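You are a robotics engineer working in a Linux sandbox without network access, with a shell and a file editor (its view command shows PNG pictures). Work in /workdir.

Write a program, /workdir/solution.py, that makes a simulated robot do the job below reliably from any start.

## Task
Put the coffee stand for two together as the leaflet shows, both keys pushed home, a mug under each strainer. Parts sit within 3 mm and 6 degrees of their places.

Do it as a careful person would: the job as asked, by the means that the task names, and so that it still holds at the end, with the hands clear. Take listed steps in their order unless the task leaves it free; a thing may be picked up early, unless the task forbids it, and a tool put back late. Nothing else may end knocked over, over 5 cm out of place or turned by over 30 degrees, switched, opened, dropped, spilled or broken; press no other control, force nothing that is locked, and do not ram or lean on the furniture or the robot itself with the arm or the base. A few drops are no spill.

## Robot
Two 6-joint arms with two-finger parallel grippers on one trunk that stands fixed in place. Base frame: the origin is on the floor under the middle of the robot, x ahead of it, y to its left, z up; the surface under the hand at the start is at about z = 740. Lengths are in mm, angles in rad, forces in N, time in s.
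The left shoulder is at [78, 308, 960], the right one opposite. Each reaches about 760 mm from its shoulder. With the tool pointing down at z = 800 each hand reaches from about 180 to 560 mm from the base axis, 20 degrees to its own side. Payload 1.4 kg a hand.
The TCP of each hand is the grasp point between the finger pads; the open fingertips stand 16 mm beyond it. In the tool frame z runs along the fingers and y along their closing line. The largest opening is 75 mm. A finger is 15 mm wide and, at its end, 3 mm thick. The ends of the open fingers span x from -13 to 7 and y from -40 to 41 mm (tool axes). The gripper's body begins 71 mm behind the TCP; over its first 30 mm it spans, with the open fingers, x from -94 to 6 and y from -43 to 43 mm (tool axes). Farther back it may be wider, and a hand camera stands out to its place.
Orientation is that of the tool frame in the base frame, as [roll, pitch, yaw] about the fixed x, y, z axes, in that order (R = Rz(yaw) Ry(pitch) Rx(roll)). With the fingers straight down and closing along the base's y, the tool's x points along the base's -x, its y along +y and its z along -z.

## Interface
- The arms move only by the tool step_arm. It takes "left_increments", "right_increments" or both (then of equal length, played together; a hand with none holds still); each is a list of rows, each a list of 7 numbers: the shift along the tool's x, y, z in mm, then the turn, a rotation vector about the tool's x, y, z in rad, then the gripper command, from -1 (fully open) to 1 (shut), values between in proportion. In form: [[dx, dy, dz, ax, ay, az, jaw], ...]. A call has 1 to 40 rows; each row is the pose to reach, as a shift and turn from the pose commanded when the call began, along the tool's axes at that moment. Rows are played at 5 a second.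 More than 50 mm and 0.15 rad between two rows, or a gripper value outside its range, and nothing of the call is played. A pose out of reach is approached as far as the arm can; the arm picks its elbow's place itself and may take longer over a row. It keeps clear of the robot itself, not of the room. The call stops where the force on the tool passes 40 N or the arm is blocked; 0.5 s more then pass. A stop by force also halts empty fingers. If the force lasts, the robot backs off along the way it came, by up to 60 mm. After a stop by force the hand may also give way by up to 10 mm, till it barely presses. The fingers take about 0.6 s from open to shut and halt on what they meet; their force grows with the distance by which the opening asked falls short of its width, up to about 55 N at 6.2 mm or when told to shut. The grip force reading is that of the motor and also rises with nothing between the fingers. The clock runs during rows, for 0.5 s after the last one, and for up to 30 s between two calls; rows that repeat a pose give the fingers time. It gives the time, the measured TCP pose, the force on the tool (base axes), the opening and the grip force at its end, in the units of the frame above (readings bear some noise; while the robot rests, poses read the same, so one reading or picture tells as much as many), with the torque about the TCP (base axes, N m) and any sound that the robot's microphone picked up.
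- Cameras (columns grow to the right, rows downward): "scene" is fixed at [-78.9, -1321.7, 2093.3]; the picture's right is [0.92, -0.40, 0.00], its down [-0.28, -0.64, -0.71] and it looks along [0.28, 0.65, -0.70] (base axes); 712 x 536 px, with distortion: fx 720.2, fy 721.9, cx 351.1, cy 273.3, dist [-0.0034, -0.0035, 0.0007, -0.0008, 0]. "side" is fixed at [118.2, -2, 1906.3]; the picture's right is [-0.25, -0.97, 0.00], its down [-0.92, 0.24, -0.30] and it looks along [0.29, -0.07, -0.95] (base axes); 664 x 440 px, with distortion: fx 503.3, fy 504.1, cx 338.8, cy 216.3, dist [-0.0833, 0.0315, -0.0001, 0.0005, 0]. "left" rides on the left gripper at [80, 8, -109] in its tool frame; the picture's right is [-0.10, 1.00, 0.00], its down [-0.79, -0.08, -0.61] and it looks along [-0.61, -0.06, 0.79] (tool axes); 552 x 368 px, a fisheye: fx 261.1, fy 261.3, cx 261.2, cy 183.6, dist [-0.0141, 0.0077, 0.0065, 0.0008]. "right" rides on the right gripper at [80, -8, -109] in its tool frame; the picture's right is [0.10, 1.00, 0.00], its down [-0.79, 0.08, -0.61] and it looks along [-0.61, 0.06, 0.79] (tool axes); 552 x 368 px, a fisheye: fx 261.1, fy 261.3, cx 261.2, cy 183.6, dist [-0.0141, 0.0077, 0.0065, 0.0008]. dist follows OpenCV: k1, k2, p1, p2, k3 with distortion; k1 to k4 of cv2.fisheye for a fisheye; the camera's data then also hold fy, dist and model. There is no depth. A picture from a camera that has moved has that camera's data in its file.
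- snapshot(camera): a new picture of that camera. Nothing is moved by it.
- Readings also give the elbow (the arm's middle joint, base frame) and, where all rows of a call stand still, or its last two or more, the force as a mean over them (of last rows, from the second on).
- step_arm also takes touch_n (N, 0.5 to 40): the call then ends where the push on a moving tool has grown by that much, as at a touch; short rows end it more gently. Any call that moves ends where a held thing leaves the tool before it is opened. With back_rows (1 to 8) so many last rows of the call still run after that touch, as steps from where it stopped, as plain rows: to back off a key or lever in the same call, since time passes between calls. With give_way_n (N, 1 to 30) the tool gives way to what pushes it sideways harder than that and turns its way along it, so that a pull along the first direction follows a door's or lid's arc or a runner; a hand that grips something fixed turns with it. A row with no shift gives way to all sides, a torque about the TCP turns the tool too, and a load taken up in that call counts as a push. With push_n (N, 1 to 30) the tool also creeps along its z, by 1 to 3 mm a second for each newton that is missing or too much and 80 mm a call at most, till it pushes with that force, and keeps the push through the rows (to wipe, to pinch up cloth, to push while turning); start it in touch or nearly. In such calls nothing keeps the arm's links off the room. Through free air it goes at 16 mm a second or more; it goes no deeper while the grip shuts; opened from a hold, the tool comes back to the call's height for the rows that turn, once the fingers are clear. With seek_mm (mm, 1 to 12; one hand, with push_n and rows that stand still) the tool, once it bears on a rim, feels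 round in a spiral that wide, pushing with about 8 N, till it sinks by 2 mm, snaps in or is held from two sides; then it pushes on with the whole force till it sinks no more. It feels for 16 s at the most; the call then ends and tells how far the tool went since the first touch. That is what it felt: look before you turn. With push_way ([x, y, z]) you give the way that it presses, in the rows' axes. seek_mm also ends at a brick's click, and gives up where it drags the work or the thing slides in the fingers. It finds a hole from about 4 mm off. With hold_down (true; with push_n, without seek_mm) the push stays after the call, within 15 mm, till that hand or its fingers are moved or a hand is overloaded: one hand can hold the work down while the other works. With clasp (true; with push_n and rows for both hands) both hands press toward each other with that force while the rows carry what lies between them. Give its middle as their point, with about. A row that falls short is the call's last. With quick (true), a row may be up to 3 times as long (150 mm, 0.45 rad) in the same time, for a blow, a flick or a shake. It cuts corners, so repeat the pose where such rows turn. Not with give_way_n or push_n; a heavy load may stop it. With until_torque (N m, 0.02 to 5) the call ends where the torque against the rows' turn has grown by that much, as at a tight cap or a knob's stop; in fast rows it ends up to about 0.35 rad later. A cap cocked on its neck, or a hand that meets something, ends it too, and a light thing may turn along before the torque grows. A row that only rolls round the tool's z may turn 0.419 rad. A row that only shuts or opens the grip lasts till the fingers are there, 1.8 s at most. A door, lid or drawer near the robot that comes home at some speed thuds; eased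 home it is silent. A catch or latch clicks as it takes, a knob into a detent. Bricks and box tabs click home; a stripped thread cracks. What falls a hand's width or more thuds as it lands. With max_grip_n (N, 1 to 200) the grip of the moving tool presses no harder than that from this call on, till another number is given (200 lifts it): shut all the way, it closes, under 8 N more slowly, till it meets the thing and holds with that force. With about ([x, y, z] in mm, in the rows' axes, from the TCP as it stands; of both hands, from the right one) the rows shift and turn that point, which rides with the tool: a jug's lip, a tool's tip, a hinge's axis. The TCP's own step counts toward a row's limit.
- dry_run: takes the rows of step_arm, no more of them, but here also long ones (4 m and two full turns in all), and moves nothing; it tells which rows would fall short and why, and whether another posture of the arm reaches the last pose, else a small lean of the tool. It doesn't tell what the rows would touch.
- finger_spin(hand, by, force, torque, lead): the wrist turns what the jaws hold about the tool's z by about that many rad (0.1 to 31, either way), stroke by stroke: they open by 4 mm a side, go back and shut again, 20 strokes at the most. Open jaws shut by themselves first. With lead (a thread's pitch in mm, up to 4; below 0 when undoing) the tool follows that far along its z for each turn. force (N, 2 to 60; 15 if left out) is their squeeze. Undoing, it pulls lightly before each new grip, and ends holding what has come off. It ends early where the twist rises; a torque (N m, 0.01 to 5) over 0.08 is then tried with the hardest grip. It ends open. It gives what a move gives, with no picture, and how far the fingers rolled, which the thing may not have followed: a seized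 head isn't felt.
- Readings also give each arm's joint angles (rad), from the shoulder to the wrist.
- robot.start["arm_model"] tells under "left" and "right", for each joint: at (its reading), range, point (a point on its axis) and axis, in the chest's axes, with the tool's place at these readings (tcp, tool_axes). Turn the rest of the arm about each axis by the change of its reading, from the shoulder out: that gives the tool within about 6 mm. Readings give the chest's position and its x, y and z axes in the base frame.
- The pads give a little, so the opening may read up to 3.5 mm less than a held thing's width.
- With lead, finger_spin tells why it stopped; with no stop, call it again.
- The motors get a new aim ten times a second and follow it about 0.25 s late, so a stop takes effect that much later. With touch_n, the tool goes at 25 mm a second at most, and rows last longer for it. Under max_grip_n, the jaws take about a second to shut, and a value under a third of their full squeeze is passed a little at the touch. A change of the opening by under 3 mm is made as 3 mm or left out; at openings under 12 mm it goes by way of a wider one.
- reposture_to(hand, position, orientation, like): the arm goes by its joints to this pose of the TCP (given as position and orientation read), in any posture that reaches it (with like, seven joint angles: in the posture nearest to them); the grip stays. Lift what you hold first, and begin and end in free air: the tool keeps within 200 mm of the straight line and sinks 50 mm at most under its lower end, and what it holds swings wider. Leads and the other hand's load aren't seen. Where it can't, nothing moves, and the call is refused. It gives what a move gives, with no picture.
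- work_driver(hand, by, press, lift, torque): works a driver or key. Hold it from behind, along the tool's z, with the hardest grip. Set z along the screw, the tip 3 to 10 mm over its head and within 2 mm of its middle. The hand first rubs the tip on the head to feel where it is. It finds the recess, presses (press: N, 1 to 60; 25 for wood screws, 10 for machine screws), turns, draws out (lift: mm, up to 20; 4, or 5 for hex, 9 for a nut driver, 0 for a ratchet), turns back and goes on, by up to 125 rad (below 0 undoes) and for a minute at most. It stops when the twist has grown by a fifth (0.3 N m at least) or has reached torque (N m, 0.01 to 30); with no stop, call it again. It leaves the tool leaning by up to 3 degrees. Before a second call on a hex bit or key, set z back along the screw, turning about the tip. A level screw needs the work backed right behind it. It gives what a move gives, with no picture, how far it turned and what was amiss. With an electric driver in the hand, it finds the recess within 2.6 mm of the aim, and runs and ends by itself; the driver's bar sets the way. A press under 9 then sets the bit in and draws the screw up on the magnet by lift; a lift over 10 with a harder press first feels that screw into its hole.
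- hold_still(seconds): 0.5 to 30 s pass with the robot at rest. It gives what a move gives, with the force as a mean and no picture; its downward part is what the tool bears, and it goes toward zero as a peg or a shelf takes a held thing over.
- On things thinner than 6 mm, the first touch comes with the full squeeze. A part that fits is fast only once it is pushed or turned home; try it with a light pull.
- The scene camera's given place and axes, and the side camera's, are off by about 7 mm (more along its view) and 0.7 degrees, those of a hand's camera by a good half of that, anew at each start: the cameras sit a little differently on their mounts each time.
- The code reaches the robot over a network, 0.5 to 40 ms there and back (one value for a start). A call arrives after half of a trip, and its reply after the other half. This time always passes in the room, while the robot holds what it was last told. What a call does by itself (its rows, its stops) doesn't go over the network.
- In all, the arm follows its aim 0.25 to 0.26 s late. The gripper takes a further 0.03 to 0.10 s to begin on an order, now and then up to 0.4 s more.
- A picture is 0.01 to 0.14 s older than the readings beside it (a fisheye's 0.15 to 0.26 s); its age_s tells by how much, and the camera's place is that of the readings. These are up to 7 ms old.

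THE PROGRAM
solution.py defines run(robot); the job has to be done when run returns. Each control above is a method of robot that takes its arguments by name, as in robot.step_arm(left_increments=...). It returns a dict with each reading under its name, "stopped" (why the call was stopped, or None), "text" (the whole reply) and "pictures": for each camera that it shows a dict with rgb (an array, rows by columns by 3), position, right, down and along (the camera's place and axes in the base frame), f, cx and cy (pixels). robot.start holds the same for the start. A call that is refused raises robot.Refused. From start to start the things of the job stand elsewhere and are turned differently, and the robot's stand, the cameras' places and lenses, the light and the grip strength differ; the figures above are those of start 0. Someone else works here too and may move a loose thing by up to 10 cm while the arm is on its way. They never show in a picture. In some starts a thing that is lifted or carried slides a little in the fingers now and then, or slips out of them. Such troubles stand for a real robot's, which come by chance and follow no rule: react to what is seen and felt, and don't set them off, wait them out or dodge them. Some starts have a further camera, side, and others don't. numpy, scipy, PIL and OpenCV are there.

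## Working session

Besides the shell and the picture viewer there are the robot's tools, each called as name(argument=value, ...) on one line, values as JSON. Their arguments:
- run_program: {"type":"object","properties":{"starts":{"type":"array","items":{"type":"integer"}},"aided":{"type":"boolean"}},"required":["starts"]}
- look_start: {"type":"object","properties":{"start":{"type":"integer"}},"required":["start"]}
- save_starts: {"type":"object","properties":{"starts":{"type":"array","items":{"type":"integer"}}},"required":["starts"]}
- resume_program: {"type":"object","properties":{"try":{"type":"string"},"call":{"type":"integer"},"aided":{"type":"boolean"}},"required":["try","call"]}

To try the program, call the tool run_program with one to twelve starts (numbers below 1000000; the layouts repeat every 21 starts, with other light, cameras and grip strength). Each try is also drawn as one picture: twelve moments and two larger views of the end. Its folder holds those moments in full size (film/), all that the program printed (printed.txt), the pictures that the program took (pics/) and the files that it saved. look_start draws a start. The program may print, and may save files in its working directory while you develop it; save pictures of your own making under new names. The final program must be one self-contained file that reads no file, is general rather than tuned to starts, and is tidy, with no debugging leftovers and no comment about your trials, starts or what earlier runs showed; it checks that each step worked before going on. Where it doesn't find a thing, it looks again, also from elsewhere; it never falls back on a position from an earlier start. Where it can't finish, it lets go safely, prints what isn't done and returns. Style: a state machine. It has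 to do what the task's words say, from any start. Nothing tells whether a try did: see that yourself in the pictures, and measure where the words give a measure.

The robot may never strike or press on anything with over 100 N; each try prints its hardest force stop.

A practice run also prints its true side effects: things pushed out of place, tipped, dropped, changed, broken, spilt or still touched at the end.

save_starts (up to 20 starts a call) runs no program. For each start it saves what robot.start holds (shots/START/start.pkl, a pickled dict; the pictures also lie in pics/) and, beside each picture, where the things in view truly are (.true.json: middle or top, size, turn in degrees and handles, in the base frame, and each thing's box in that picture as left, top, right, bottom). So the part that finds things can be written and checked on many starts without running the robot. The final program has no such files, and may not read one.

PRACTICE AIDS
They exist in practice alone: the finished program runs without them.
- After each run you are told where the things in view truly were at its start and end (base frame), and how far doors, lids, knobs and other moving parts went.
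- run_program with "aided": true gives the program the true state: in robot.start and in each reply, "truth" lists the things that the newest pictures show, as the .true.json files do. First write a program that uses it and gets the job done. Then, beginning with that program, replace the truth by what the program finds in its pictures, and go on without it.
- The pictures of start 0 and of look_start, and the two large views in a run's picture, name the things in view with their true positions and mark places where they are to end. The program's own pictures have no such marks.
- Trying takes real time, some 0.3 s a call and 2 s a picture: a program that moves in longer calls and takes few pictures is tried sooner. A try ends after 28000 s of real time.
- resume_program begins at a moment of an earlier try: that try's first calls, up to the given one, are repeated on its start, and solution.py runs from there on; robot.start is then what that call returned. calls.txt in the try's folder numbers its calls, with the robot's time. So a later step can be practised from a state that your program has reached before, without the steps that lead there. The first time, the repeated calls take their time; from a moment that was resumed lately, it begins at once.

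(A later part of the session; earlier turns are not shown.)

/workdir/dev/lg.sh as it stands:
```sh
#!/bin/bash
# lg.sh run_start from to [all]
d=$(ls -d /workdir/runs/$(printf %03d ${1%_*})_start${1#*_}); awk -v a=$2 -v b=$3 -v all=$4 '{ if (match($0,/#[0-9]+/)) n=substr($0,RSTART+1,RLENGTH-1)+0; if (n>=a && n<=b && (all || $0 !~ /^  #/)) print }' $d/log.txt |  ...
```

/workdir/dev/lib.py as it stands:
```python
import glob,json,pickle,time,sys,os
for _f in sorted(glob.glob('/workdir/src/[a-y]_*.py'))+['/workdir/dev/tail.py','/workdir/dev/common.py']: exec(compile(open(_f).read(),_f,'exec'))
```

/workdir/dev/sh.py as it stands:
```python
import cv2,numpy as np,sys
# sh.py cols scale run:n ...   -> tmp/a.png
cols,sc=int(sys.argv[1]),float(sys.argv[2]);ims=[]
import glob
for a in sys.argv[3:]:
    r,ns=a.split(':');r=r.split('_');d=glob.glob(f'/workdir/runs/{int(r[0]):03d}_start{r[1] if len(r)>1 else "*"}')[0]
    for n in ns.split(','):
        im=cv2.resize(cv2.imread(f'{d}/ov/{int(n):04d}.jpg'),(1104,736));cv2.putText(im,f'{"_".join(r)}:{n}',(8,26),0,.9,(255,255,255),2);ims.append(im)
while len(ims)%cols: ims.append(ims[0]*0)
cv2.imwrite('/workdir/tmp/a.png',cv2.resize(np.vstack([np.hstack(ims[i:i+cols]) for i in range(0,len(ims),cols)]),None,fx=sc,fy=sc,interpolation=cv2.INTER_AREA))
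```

View /workdir/tmp/a.png

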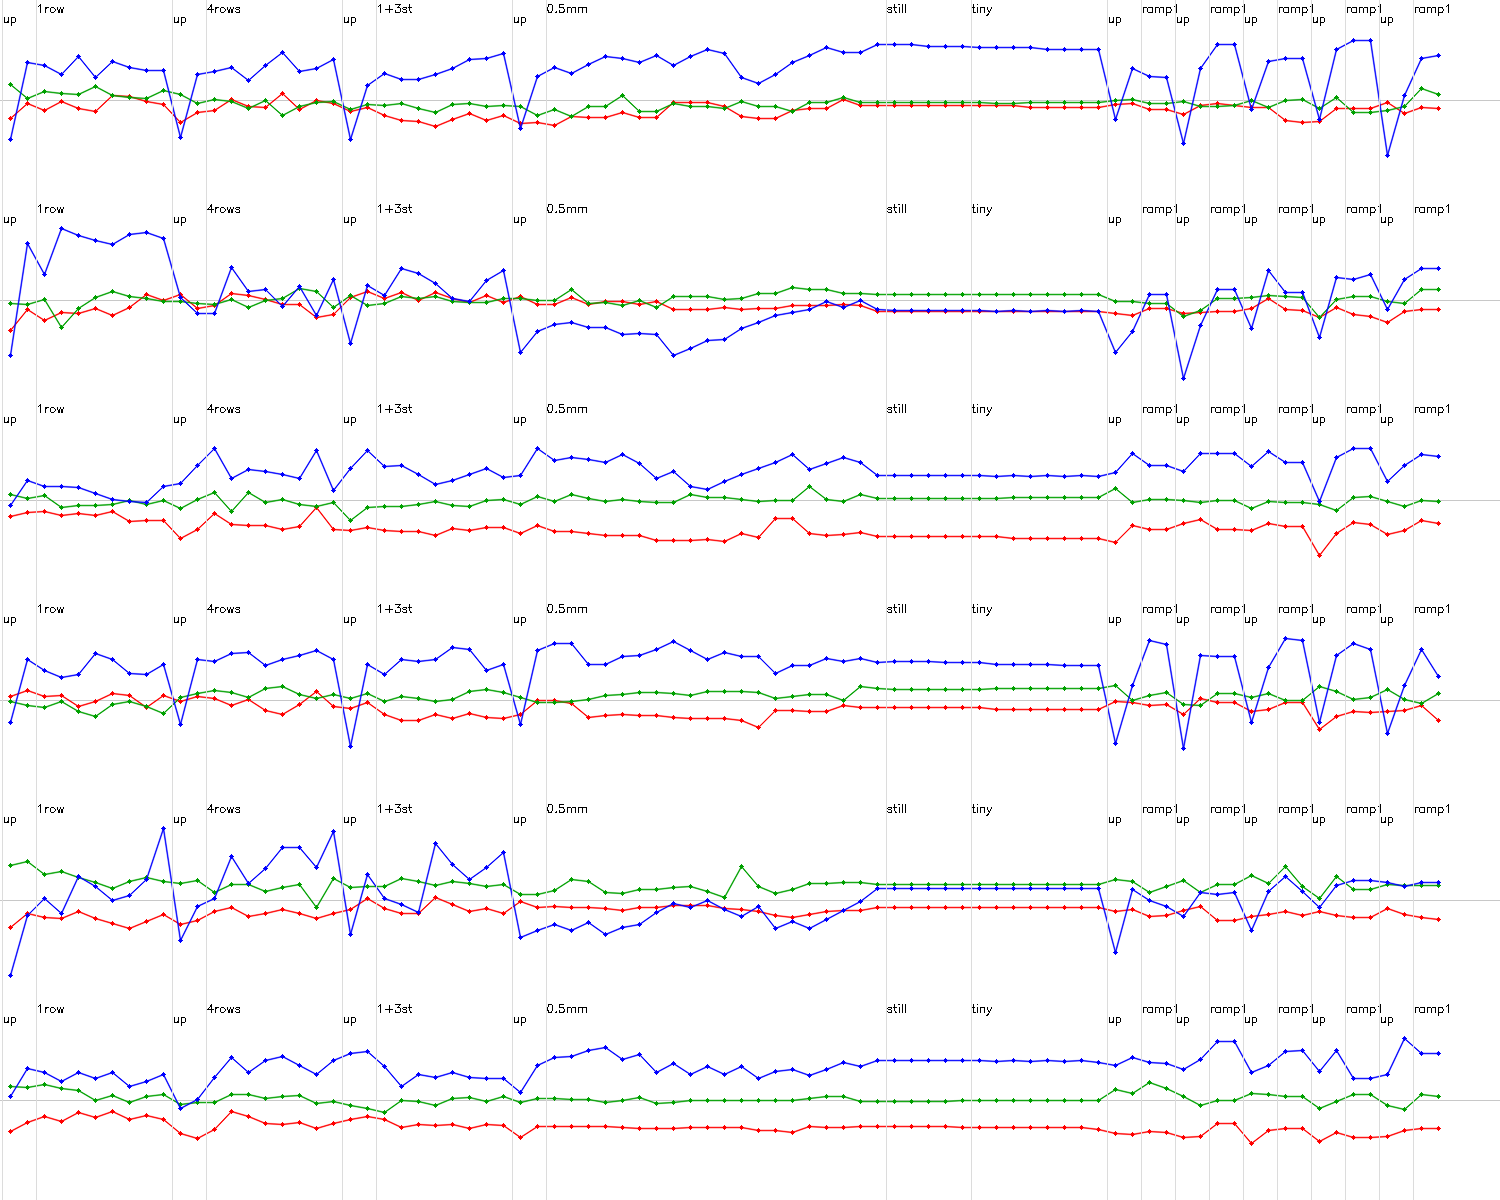

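```bash
cd /workdir; export OMP_NUM_THREADS=1
for s in 14 4 1 10 13; do echo "== $s"; grep "STATE\|TROUBLE" runs/014_start$s/log.txt | grep -A26 -m1 "fetch key" | sed -E 's/STATE (#[0-9]+) \S+ \S+ (\S+).*/\1 \2/; s/TROUBLE/!/' | tr '\n' ';'; echo; done; python3 dev/t_ins.py key 14
```

```text
== 14
#1288 fetch;#1304 carry;#1306 set_down;#1331 fetch;#1347 carry;#1349 bring;#1359 insert;#1378 release;#1385 drive;#1407 check;#1409 choose;#1411 fetch;#1428 carry;#1430 set_down;#1456 fetch;#1474 carry;#1476 set_down;#1498 fetch;#1513 carry;#1515 bring;#1524 insert;! the key doesn't go into its seat;#1551 recover;#1551 carry;#1553 bring;#1562 insert;#1582 release;
== 4
#616 fetch;#632 carry;#634 set_down;#659 fetch;#678 carry;#680 bring;#690 insert;! the key doesn't go into its seat;#709 recover;#709 carry;#711 bring;#725 insert;#737 release;#744 drive;#766 check;#768 choose;#770 fetch;#791 carry;#793 set_down;#817 fetch;#836 carry;#838 bring;#847 insert;#861 release;#867 drive;! the key isn't where it was;#921 recover;
== 1
#1341 fetch;#1357 carry;#1359 bring;#1367 insert;! the key doesn't go into its seat;#1387 recover;#1387 carry;#1389 bring;#1401 insert;#1420 release;#1426 drive;#1450 check;#1452 choose;#1454 fetch;#1474 carry;#1476 set_down;! the left arm has no free way;#1476 recover;#1476 carry;#1478 set_down;#1505 fetch;#1524 carry;! no way on with the key;#1526 recover;#1526 carry;! no way on with the key;#1528 recover;
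== 10
#692 fetch;#708 carry;#710 bring;#720 insert;#733 release;#740 drive;#762 check;#764 choose;#766 fetch;#782 carry;#784 set_down;#809 fetch;#828 carry;#830 bring;#841 insert;! the key doesn't show well in the fingers;#865 recover;#865 carry;! the key doesn't show well in the fingers;#867 recover;#867 carry;! the key doesn't show well in the fingers;#869 recover;#869 carry;! the key doesn't show well in the fingers;#871 recover;#871 carry;
== 13
#1110 fetch;#1131 carry;#1133 bring;#1146 insert;! the key doesn't go into its seat;#1169 recover;#1169 carry;! no way on with the key;#1171 recover;#1171 carry;! no way on with the key;#1173 recover;#1173 carry;! no way on with the key;#1175 recover;#1175 carry;! no way on with the key;#1177 recover;#1177 carry;! no way on with the key;#1179 recover;#1179 carry;! no way on with the key;#1181 recover;#1181 carry;! no way on with the key;#1183 recover;
1 1367 l h20 p6 before [-21.7   1.2   0.3] at [-21.    1.9   0.5   0.4   0.7   0.3] least 12.5 seek
1 1401 l h20 p6 before [-21.5  -0.3   1.3] at [-17.8  -0.8   0.2   0.   -0.1  -0. ] least -1.4 
10 0720 l h20 p20 before [-22.8  -1.   -0.6] at [-18.9   0.2   1.9   0.2  -0.    0.2] least -1.9 
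10 0841 r h21 p32 before [-24.2   0.1  -0.7] at [-19.6   0.2  -0.6   0.3  -0.1   0. ] least -18.8 
13 1146 l h16 p42 before [-26.6   2.8   1.3] at [-15.3  -3.9   1.9   0.5  -0.1  -1. ] least -6.5 
14 1359 l h22 p25 before [-21.2  -0.1   0.1] at [-17.5   0.1  -0.4  -0.    0.   -0. ] least -3.0 
14 1524 r h19 p39 before [-23.8  -0.4   0. ] at [-20.5   0.4   0.6   0.   -0.1   0.2] least -0.7 
14 1562 r h19 p42 before [-23.    1.1   0.1] at [-19.8   0.4  -0.3   0.1   0.    0. ] least -0.9 
4 0690 r h21 p43 before [-21.5  -0.7  -0.1] at [-18.1   0.1  -0.4  -0.2   0.3  -0.1] least -1.1 
4 0725 r h18 p36 before [-23.7  -0.5  -0.4] at [-19.8   0.7  -0.4   0.2   0.    0. ] least -1.4 
4 0847 r h21 p14 before [-23.8   0.1   0.8] at [-20.   -0.5   0.3  -0.2  -0.    0.1] least -0.3 
```

```bash
cd /workdir; export OMP_NUM_THREADS=1; python3 dev/t_ins.py 14_14:1524 14_10:841 14_13:1146 | cut -c1-90; W=150 dev/lg.sh 14_14 1378 1409 all | grep -v " n1 d\| n2 d"; W=150 dev/lg.sh 14_4 861 925 all | grep -v " n1 d\| n2 d"
```

```text
14_14:1524 key right tool z [-0.   0.6 -0.8] tcp [-19.4  -0.6  19.1]
1525 [-32.3  -2.3   0.6  -1.8   1.1   0.3] F [-0.2  0.3  1.6] 
1526 [-26.8   0.6  -0.6   0.1  -0.2   0.3] F [-1.7 -0.8  0.1] 
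1527 [-26.5   0.1  -0.3   0.5  -0.2  -0.1] F [ 0.3 -0.6  0.8] 
1528 [-26.4   0.5  -0.4   0.1  -0.2  -0.1] F [ 1.3  7.3 -0.9] 
1529 [-27.    0.1   0.1  -0.   -0.2  -0.2] F [ 0.7 -0.1  0.2] 
1530 [-23.8  -0.4   0.    0.   -0.1  -0.2] F [-0.6 -2.1  0.4] 
1531 [-20.5   0.4   0.6   0.   -0.1   0.2] F [-0.3  1.9 -0.3] 
1532 [-16.8   0.2   0.9   0.   -0.1   0.3] F [-0.3 -2.9  0.9] 
1533 [-13.3  -0.8   0.6   0.3   0.   -0.3] F [-1.2 -1.3  1.4] 
1534 [-10.4  -0.5   0.8  -0.    0.1  -0.1] F [-1.   1.6 -0.5] 
1535 [-10.   -1.    0.9  -0.3   0.1  -0.2] F [-2.3 -1.7  1.2] 
1536 [-8.1 -2.2  0.8 -0.6  0.  -0.4] F [-1.5  3.9 -0.5] 
1537 [-6.1 -4.3  1.  -0.9  0.1 -0.7] F [-3.7 -2.   0.2] 
1538 [-4.6 -5.2  1.1 -1.3  0.4 -0.6] F [-5.5 -4.4  2.3] 
1539 [-3.5 -5.5  0.9 -1.3  0.4 -0.6] F [-6.6 -3.5  2.1] 
1540 [-2.3 -5.9  0.7 -1.3  0.4 -0.9] F [-8.  -2.9  3.9] 
1541 [-1.5 -5.7  0.7 -1.2  0.6 -1. ] F [-8.3 -1.9  2.7] 
1542 [-0.5 -5.6  0.8 -1.2  0.8 -1.1] F [-8.1 -1.4  2.2] 
1543 [ 0.6 -5.6  0.7 -1.1  0.7 -1.1] F [-9.6  0.5  2.4] 
1544 [ 0.6 -5.6  0.7 -1.1  0.7 -1.1] F [-8.6 -0.   2.2] 
1545 [ 0.7 -5.6  0.7 -1.1  0.7 -1.1] F [-8.9 -0.6  3.5] 
14_10:841 key right tool z [ 0.   0.5 -0.8] tcp [-20.1   0.8  21.2]
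842 [-27.6   0.3  -0.7   0.4  -0.2   0.3] F [-0.7 -3.5 -0. ] 
843 [-27.    1.4  -0.5   0.4  -0.1  -0.1] F [ 0.2 -0.5 -0.8] 
844 [-26.6  -0.8  -0.8  -0.3   0.2  -0.1] F [-1.2 -3.9  0.6] 
845 [-27.3   1.1   1.6   0.    0.1  -0. ] F [ 1.6  7.3 -2.3] 
846 [-27.    0.5   2.   -0.2   0.2   0.1] F [0.4 0.7 0.2] 
847 [-27.3  -0.1   0.6   0.   -0.2  -0.2] F [0.9 1.7 1. ] 
848 [-24.2   0.1  -0.7   0.1  -0.1   0. ] F [-0.9 -0.5 -0. ] 
849 [-19.6   0.2  -0.6   0.3  -0.1   0. ] F [-0.2 -2.   0.4] 
850 [-16.1  -0.5  -0.5   0.   -0.1  -0.1] F [-1.9 -3.2  1.5] 
851 [-13.5  -0.   -0.1  -0.1  -0.1  -0.1] F [-1.8 -2.4 -1.3] 
852 [-9.7 -0.1 -0.  -0.1 -0.1 -0.1] F [-0.6 -1.7  1.1] 
853 [-7.5  0.  -0.1  0.  -0.  -0.1] F [-0.1  4.2 -0.2] 
854 [-7.1 -0.2 -0.2 -0.   0.2 -0.2] F [-1.6 -1.5 -0. ] 
855 [-6.3 -0.4 -0.5 -0.2  0.8 -0.4] F [-3.2 -1.2  2. ] 
856 [-5.4 -0.2 -0.7  0.   0.8 -0.4] F [-2.4  6.3 -1.2] 
857 [-4.5 -0.4 -0.5  0.   0.9 -0.5] F [-4.2  1.4  0.5] 
858 [-3.5 -0.8 -0.6  0.   1.1 -0.8] F [-5.7 -0.6  1.3] 
859 [-2.6 -0.3 -0.9  0.1  1.2 -0.7] F [-4.6  7.6 -0.4] 
860 [-1.5 -0.6 -0.9 -0.   1.6 -0.7] F [-5.9 -0.1  3. ] 
861 [-0.9 -0.8 -1.1 -0.1  1.6 -0.9] F [-8.1 -1.3  2.8] 
862 [18.8  3.8  0.2  0.   0.6  0.9] F [-0.3  5.1 -1. ] 
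863 [18.7  3.6  0.3  0.1  0.6  0.8] F [-1.9 -0.7  1.8] 
864 [18.7  3.6  0.3  0.1  0.6  0.8] F [-1.3 -0.1  1.5] 
14_13:1146 key left tool z [-0.1 -0.7 -0.8] tcp [-20.8   0.8  16. ]
1147 [-38.2   1.3  -2.3   0.6   1.6   0.8] F [-3.5 -5.8 -2.4] 
1148 [-35.9   1.6  -2.2  -0.2   1.4   0.7] F [-6.7 -5.1 -0.6] 
1149 [-34.1   1.7  -2.3  -0.4   1.4   0.9] F [-9.9 -0.5  0.4] 
1150 [-32.5   1.9  -2.1  -0.2   1.    0.5] F [-10.9  -3.5   0.9] 
1151 [-31.6   3.6  -1.6  -0.    1.    0.7] F [-12.    0.9   1.2] 
1152 [-31.    4.2  -1.5   0.4   0.7   0.8] F [-11.6   1.2   0.4] 
1153 [-30.2   3.8  -1.1   0.7   0.5   0.5] F [-12.7   0.3  -0.7] 
1154 [-28.2   3.3   0.6   0.5   0.    0.5] F [-13.5   0.1  -0.6] 
1155 [-26.6   2.8   1.3   0.7   0.    0.3] F [-14.1   6.2   2.2] 
1156 [-15.3  -3.9   1.9   0.5  -0.1  -1. ] F [-8.7  1.4  0.2] 
1157 [-8.9 -5.9  2.7 -0.6 -0.8 -1.2] F [-12.   -0.   -0.2] 
1158 [-8.3 -5.2  2.3 -1.3 -0.7 -0.5] F [-12.5  -0.5  -0.4] 
1159 [-4.6 -1.9  2.8 -1.2 -0.7  0.3] F [-10.3   7.1   2.3] 
1160 [-3.4 -0.9  2.5 -0.8 -0.7  0.3] F [-11.6   2.4   1.5] 
1161 [ 6.4 -2.2  2.6 -0.1 -0.8 -0.3] F [-7.7  2.9  1. ] 
1162 [ 6.5 -2.3  2.8 -0.1 -0.8 -0.3] F [-9.4  2.1 -0.3] 
1163 [ 6.5 -2.4  2.8 -0.1 -0.8 -0.3] F [-9.6  2.   0.7] 
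LOOK #1378 left 2.1s boa:0.34/283 lea:0.88/127 bas:0.75/74 pos:0.33/58 mug:0.53/51 dis:0.62/45 key:0.49/57 key:0.83/13 | 
 key held in base [-131. -0.2 223.8 0.1 -0.8 -0.6] sd [0.59 0.41 1.18 0.97 1.42 0.65] off grasp [-2.1 -0.3 -1.4 -0.9 3.7 -0.2]
 TRUTH [-132. 1. 233.] yaw -1.0 tilt 1 est-truth [0.9 -1.3 0.8] base [445.0, 0.0] -90.0
STATE #1378 t=1650 real=1732 release key
 #1379 1651.7 l n3 d[0. 0. 0.] p[445.2 148.9 988.9] F[-1.4 1.4 0.5] g36.0 0.1 
STATE #1385 t=1657 real=1738 drive key
 #1386 1659.7 r n11 d[66.5 -347.4 -165.9] p[469.2 -277.9 1037.8] F[-5.6 -0.2 -3.5] g74.7 0.1 
 #1387 1662.5 r n10 d[174.5 -250.8 -167.4] p[207.5 -507.3 1021.2] F[-1. 3.3 -4.] g74.7 0.1 
 #1388 1666.9 l n19 d[98.1 33.2 -17.1] p[408.5 128.1 1039.1] F[-4.6 2.8 -3.9] g36.0 0.0 
 #1389 1668.3 l n3 d[0. 0. 0.] p[409.2 128.5 1039.] F[0.1 -0.7 -0.7] g66.0 0.1 
LOOK #1391 left 1.6s boa:0.70/600 mug:0.64/106 pos:0.67/101 lea:0.74/92 mug:0.56/85 pos:0.71/73 bas:0.76/72 key:0.52/55 dis:0.63/54 cre:0.83/42 key:0.
 key fitted in base [-137.1 -1.4 223.3 1.7 -1.3 -2.6] sd [0.49 1.16 0.94 1.47 1.26 1.42]
 TRUTH [-139. 0. 232.] yaw -1.0 tilt 0 est-truth [1.6 -1.6 1.3] base [445.0, 0.0] -90.0
 #1400 1681.6 l n3 d[0. 0. 0.] p[440.5 131. 992.5] F[-0.1 0.2 2.3] g29.1 53.1 
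 #1401 1683.0 l n3 d[0. 0. 0.] p[440.5 131. 990.7] F[-0.9 0. 0.3] g66.0 0.1 
STATE #1407 t=1688 real=1761 check key
LOOK #1409 left 1.5s boa:0.69/609 pos:0.69/100 mug:0.64/105 lea:0.73/95 mug:0.59/77 pos:0.72/69 key:0.55/55 bas:0.76/55 dis:0.67/48 cre:0.84/42 key:0.
 key fitted in base [-123.8 -0.2 221.7 0.1 -0.3 0.9] sd [0.41 0.47 0.39 0.91 0.7 0.85]
 TRUTH [-125. 1. 232.] yaw 0.0 tilt 0 est-truth [1.1 -1.2 -0.3] base [445.0, 0.0] -90.0
STATE #1409 t=1689 real=1763 choose key
LOOK #861 right 2.2s lea:0.62/155 bas:0.78/128 boa:0.28/113 key:0.69/50 pos:0.63/26 | 
 key held in base [136.8 -1. 223.4 -2.1 1. 179.1] sd [0.62 0.47 1.21 1.09 1.07 0.6] off grasp [-0.4 0.4 1.3 2.3 -1.6 0.8]
 TRUTH [137. -1. 234.] yaw 179.0 tilt 2 est-truth [-0.5 0.1 -0.7] base [445.0, -250.0] -90.0
STATE #861 t=1005 real=1176 release key
 #862 1007.2 r n3 d[0. 0. 0.] p[444.4 -395.8 984.5] F[1.3 0. 0.3] g36.0 0.0 
STATE #867 t=1011 real=1181 drive key
 #868 1014.4 l n13 d[-424.6 -19.3 -128.5] p[532.9 137.4 1036.2] F[0.2 0. -3.2] g74.9 0.1 
 #869 1017.5 l n13 d[-151.2 357.1 -293.6] p[208. 498.9 1023.7] F[1.8 0.5 0.9] g74.9 0.0 
 #870 1021.9 r n19 d[53.7 24.9 -47.5] p[411.9 -381.5 1045.1] F[3.3 0.6 2.7] g36.0 0.0 
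 #871 1023.2 r n3 d[0. 0. 0.] p[411.6 -381.6 1044.9] F[-0.6 0.8 0.1] g66.0 0.1 
LOOK #873 right 1.6s boa:0.67/601 lea:0.44/148 mug:0.58/119 bas:0.72/99 mug:0.74/97 pos:0.71/95 str:0.79/93 pos:0.69/74 key:0.53/62 dis:0.73/44 str:0.
 key fitted in base [143.2 -1.3 224. 2. 1.6 -179.6] sd [0.47 1.19 0.93 1.48 1.25 1.34]
 TRUTH [145. 0. 232.] yaw -180.0 tilt 0 est-truth [-2. -1.5 1.9] base [445.0, -250.0] -90.0
 #887 1036.9 r n3 d[0. 0. 0.] p[444. -382.1 997.1] F[-0.7 0.5 8.2] g10.9 52.1 
 #888 1038.6 r n3 d[0. 0. 0.] p[442.9 -373.8 995.6] F[-1.1 2.4 7.1] g65.3 0.1 
LOOK #897 right 1.6s boa:0.66/597 lea:0.39/146 mug:0.59/117 mug:0.73/99 pos:0.71/97 bas:0.76/90 str:0.81/92 pos:0.73/74 key:0.49/63 dis:0.79/49 str:0.
 key fitted in base [152.7 0.4 222.5 -1. 0.2 -179.9] sd [0.42 0.47 0.38 0.92 0.82 0.86]
 TRUTH [155. 0. 233.] yaw -176.0 tilt 10 est-truth [-2.2 0.4 -0.5] base [445.0, -250.0] -90.0
!! None | right joints allow a turn about the tool's z of: [2.269, -1.92] heard: thud
 #911 1058.3 r n3 d[0. 0. 0.] p[439.4 -381.5 987.8] F[0.7 1.2 0.4] g11.6 52.2 
 #912 1059.8 r n3 d[0. 0. 0.] p[439.7 -382.3 988.3] F[-0.8 1.1 -0.7] g66.0 0.0 
LOOK #921 right 2.1s boa:0.68/600 lea:0.44/141 mug:0.63/120 bas:0.75/101 mug:0.69/101 pos:0.67/99 str:0.82/93 pos:0.67/76 key:0.20/52 dis:0.68/44 str:
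 key fitted in base [128. -0. 222. -0. 0. 180.] sd [5. 0.53 0.5 1. 1. 1.]
 TRUTH [-126. 0. 232.] yaw 0.0 tilt 0 est-truth [254. -0. 0.] base [445.0, -250.0] -90.0
TROUBLE the key isn't where it was
STATE #921 t=1066 real=1235 recover key
STATE #921 t=1066 real=1235 drive key
LOOK #924 right 1.9s boa:0.66/602 lea:0.45/146 mug:0.62/118 mug:0.76/99 pos:0.68/96 bas:0.75/97 str:0.83/93 pos:0.66/74 key:0.19/56 dis:0.72/45 str:0.
 key fitted in base [128. -0. 222. -0. 0. 180.] sd [5. 0.53 0.5 1. 1. 1.]
 TRUTH [-126. 0. 232.] yaw 0.0 tilt 0 est-truth [254. -0. -0.] base [445.0, -250.0] -90.0
TROUBLE the key isn't where it was
STATE #924 t=1069 real=1238 recover key
STATE #924 t=1069 real=1238 drive key
```

```bash
cd /workdir; ls runs/014_start14/ov | tail -42 | head -30 | tr '\n' ' '; python3 dev/sh.py 3 0.5 14_14:1355,1359,1378,1409,1520,1524
```

```text
1306.jpg 1309.jpg 1331.jpg 1335.jpg 1349.jpg 1354.jpg 1359.jpg 1378.jpg 1391.jpg 1409.jpg 1411.jpg 1415.jpg 1430.jpg 1434.jpg 1456.jpg 1462.jpg 1476.jpg 1479.jpg 1498.jpg 1501.jpg 1515.jpg 1519.jpg 1524.jpg 1546.jpg 1553.jpg 1559.jpg 1562.jpg 1582.jpg 1594.jpg 1619.jpg [ WARN:0@0.012] global loadsave.cpp:275 findDecoder imread_('/workdir/runs/014_start14/ov/1355.jpg'): can't open/read file: check file path/integrity
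Traceback (most recent call last):
  File "/workdir/dev/sh.py", line 8, in <module>
    im=cv2.resize(cv2.imread(f'{d}/ov/{int(n):04d}.jpg'),(1104,736));cv2.putText(im,f'{"_".join(r)}:{n}',(8,26),0,.9,(255,255,255),2);ims.append(im)
cv2.error: OpenCV(4.12.0) /io/opencv/modules/imgproc/src/resize.cpp:4208: error: (-215:Assertion failed) !ssize.empty() in function 'resize'
```

```bash
cd /workdir; wc -l src/* dev/*; cat dev/mk.sh
```

```text
   163 src/a_geometry.py
   258 src/b_shapes.py
   130 src/c_belief.py
   270 src/d_view.py
   332 src/e_world.py
   122 src/f_parts.py
   247 src/g_plan.py
   113 src/h_arm.py
   469 src/m_machine.py
   117 dev/base.py
    13 dev/cal1.py
    44 dev/cal2.py
    24 dev/cal3.py
    74 dev/common.py
    13 dev/e1.py
    18 dev/e2.py
    42 dev/e3.py
    37 dev/e4.py
   132 dev/edge0.py
     3 dev/lg.sh
     2 dev/lib.py
     7 dev/mk.sh
    19 dev/ov.py
    10 dev/sh.py
    30 dev/t_col.py
    25 dev/t_det.py
    13 dev/t_fake.py
    38 dev/t_finger.py
    25 dev/t_ins.py
    18 dev/t_joint.py
    40 dev/t_plan.py
    18 dev/t_replay.py
    10 dev/t_tab.py
    13 dev/t_why.py
   112 dev/tail.py
  3001 total
#!/bin/bash
# mk.sh final            -> solution.py without tail
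# mk.sh [python lines]   -> solution.py with dev tail; extra lines (RESUME=..., STOP_AT=...) or @file appended
cd /workdir; cat src/[a-y]_*.py > solution.py
if [ "$1" != final ]; then cat dev/tail.py >> solution.py
for a in "$@"; do if [[ $a == @* ]]; then cat "${a:1}" >> solution.py; else echo "$a" >> solution.py; fi; done; fi
python3 -c "import ast;ast.parse(open('/workdir/solution.py').read())"
```

```bash
cd /workdir; cat src/h_arm.py
```

```text
# --------------------------------------------------------------------------------------------------- motion

class Trouble(Exception):
    """A step didn't work out."""


def between(start, end, shares):
    step = to_twist(inverse(start) @ end)
    return start @ from_twist(np.multiply.outer(shares, step))


class Arm:
    """Moves one arm. Its joints are soft, so fine moves are corrected by the readings as they go."""

    def __init__(self, robot, world, hand):
        self.robot, self.world, self.hand, self.limb = robot, world, hand, world.limbs[hand]
        self.aim, self.goal, self.jaw = self.limb.reading, None, 1 - self.limb.gap / 37.5

    def send(self, aims, **options):
        """Commands these poses, a row each. Tells whether all were played."""
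        rows = np.c_[to_twist(inverse(self.aim) @ aims), np.full(len(aims), np.clip(self.jaw, -1, 1))]
        reply = self.robot.step_arm(**{self.hand + "_increments": rows.tolist()}, **options)
        self.world.read(reply)
        played = not reply["stopped"] and "as far as the arm can" not in reply["text"] and not options
        self.aim, self.goal = aims[-1] if played else self.limb.reading, None
        return played

    def play(self, aims):
        if not self.send(aims):
            raise Trouble(f"the {self.hand} arm was stopped")
        if self.limb.held and not self.grips():
            raise Trouble(f"the {self.limb.held.name} has left the fingers")

    def grips(self):
        return self.limb.gap > self.limb.grasp.widths / 2 - 1

    def rest(self, rows=1):
        self.play(np.repeat([self.aim], rows, 0))

    def set_gap(self, gap):
        if abs(self.jaw - (1 - gap / 37.5)) > 0.04:
            self.jaw = 1 - gap / 37.5
            self.send(np.repeat([self.aim], 3, 0))

    def travel(self, goal, scene):
        """Takes the tool through free space to a pose; the closer the quarters, the slower."""
        linkage = self.limb.linkage
        angles, room = linkage.reach(goal)
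        found = route(self.limb, scene, angles) if room > 0 else None
        if not found:
            raise Trouble(f"the {self.hand} arm has no free way")
        path, clearance = loft(linkage.true_angles, found[0]), found[1]
        tools = forward(self.hand, path)[0]
        distance, angle = apart(tools[:-1], tools[1:])
        effort = np.r_[0, np.cumsum(np.maximum(distance / 42, angle / 6.2) / (clearance / 24).clip(0.3, 1))]
        marks = np.linspace(0, effort[-1], int(effort[-1]) + 2)[1:]
        aims = np.array([linkage.reading_at(angles) for angles in np.stack([np.interp(marks, effort, q) for q in path.T], 1)])
        aims = np.concatenate([between(self.aim, self.limb.reading, [0.5]), aims])
        for some in np.array_split(aims, len(aims) // 21 + 1):
            self.play(some)

    def nudge(self, goal, rows=1, gain=0.7):
        """Commands the step from the last goal to a new one near by, and a share of what the tool still lacked."""
        linkage, reading = self.limb.linkage, self.limb.reading
        start = reading if self.goal is None else between(self.goal, reading, gain)
        target = linkage.reading_at(linkage.reach(goal)[0])
        aim = self.aim @ inverse(start) @ target
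        distance, angle = apart(self.aim, aim)
        rows = int(max(rows, distance / 15 + 1, angle / 4 + 1))
        self.play(between(self.aim, aim, np.arange(1, rows + 1) / rows))
        self.goal = target

    def settle(self, goal, within, point=(0, 0, 0), way=np.zeros(3)):
        """Corrects the tool's pose until a point that rides with it is within so many mm, or more along a way."""
        for _ in range(5):
            error = carry(self.limb.pose, [point])[0] - carry(goal, [point])[0]
            if length(error - 0.7 * way * (error @ way)) < within and apart(self.limb.pose, goal)[1] < 0.7 * within:
                break
            self.nudge(goal, 2)

    def glide(self, goal, stride=12):
        """Goes straight to a pose in short steps."""
        start = self.limb.pose
        count = int(apart(start, goal)[0] / stride) + 1
        for step in between(start, goal, np.arange(1, count + 1) / count):
            self.nudge(step)

    def press(self, goal, way, lead, guided=0, end=-5, stride=3.5):
        """Creeps along a direction through a pose until the command has run ahead by a lead, and then eases off.

        Over the last guided mm the work leads the tool sideways. Gives the distance by which it stopped short.
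        """
        def short():
            return (goal[:3, 3] - self.limb.pose[:3, 3]) @ way

        ahead, touching, least = 0, self.aim, short()
        while ahead < lead and least > end:
            if least < guided:
                goal = pose(way * short()) @ between(self.limb.pose, pose(-way * short()) @ goal, 0.7)
            self.goal = self.goal if self.goal is None else pose(way * ((self.limb.reading - self.goal)[:3, 3] @ way)) @ self.goal
            self.nudge(pose(way * (stride - short())) @ goal)
            moved, least = least - short(), min(least, short())
            ahead = max(0, ahead + stride - 2.5 * max(moved, 0))
            if ahead < 1.2 * stride:
                touching = self.aim
        self.play(between(self.aim, touching, [0.5, 1]))
        return least

    def feel(self, way):
        """Feels for a hole round the spot on which the held part bears, and pushes it in."""
        self.send(np.repeat([self.aim], 3, 0), push_n=8, seek_mm=3, push_way=(way @ self.aim[:3, :3]).tolist())
```

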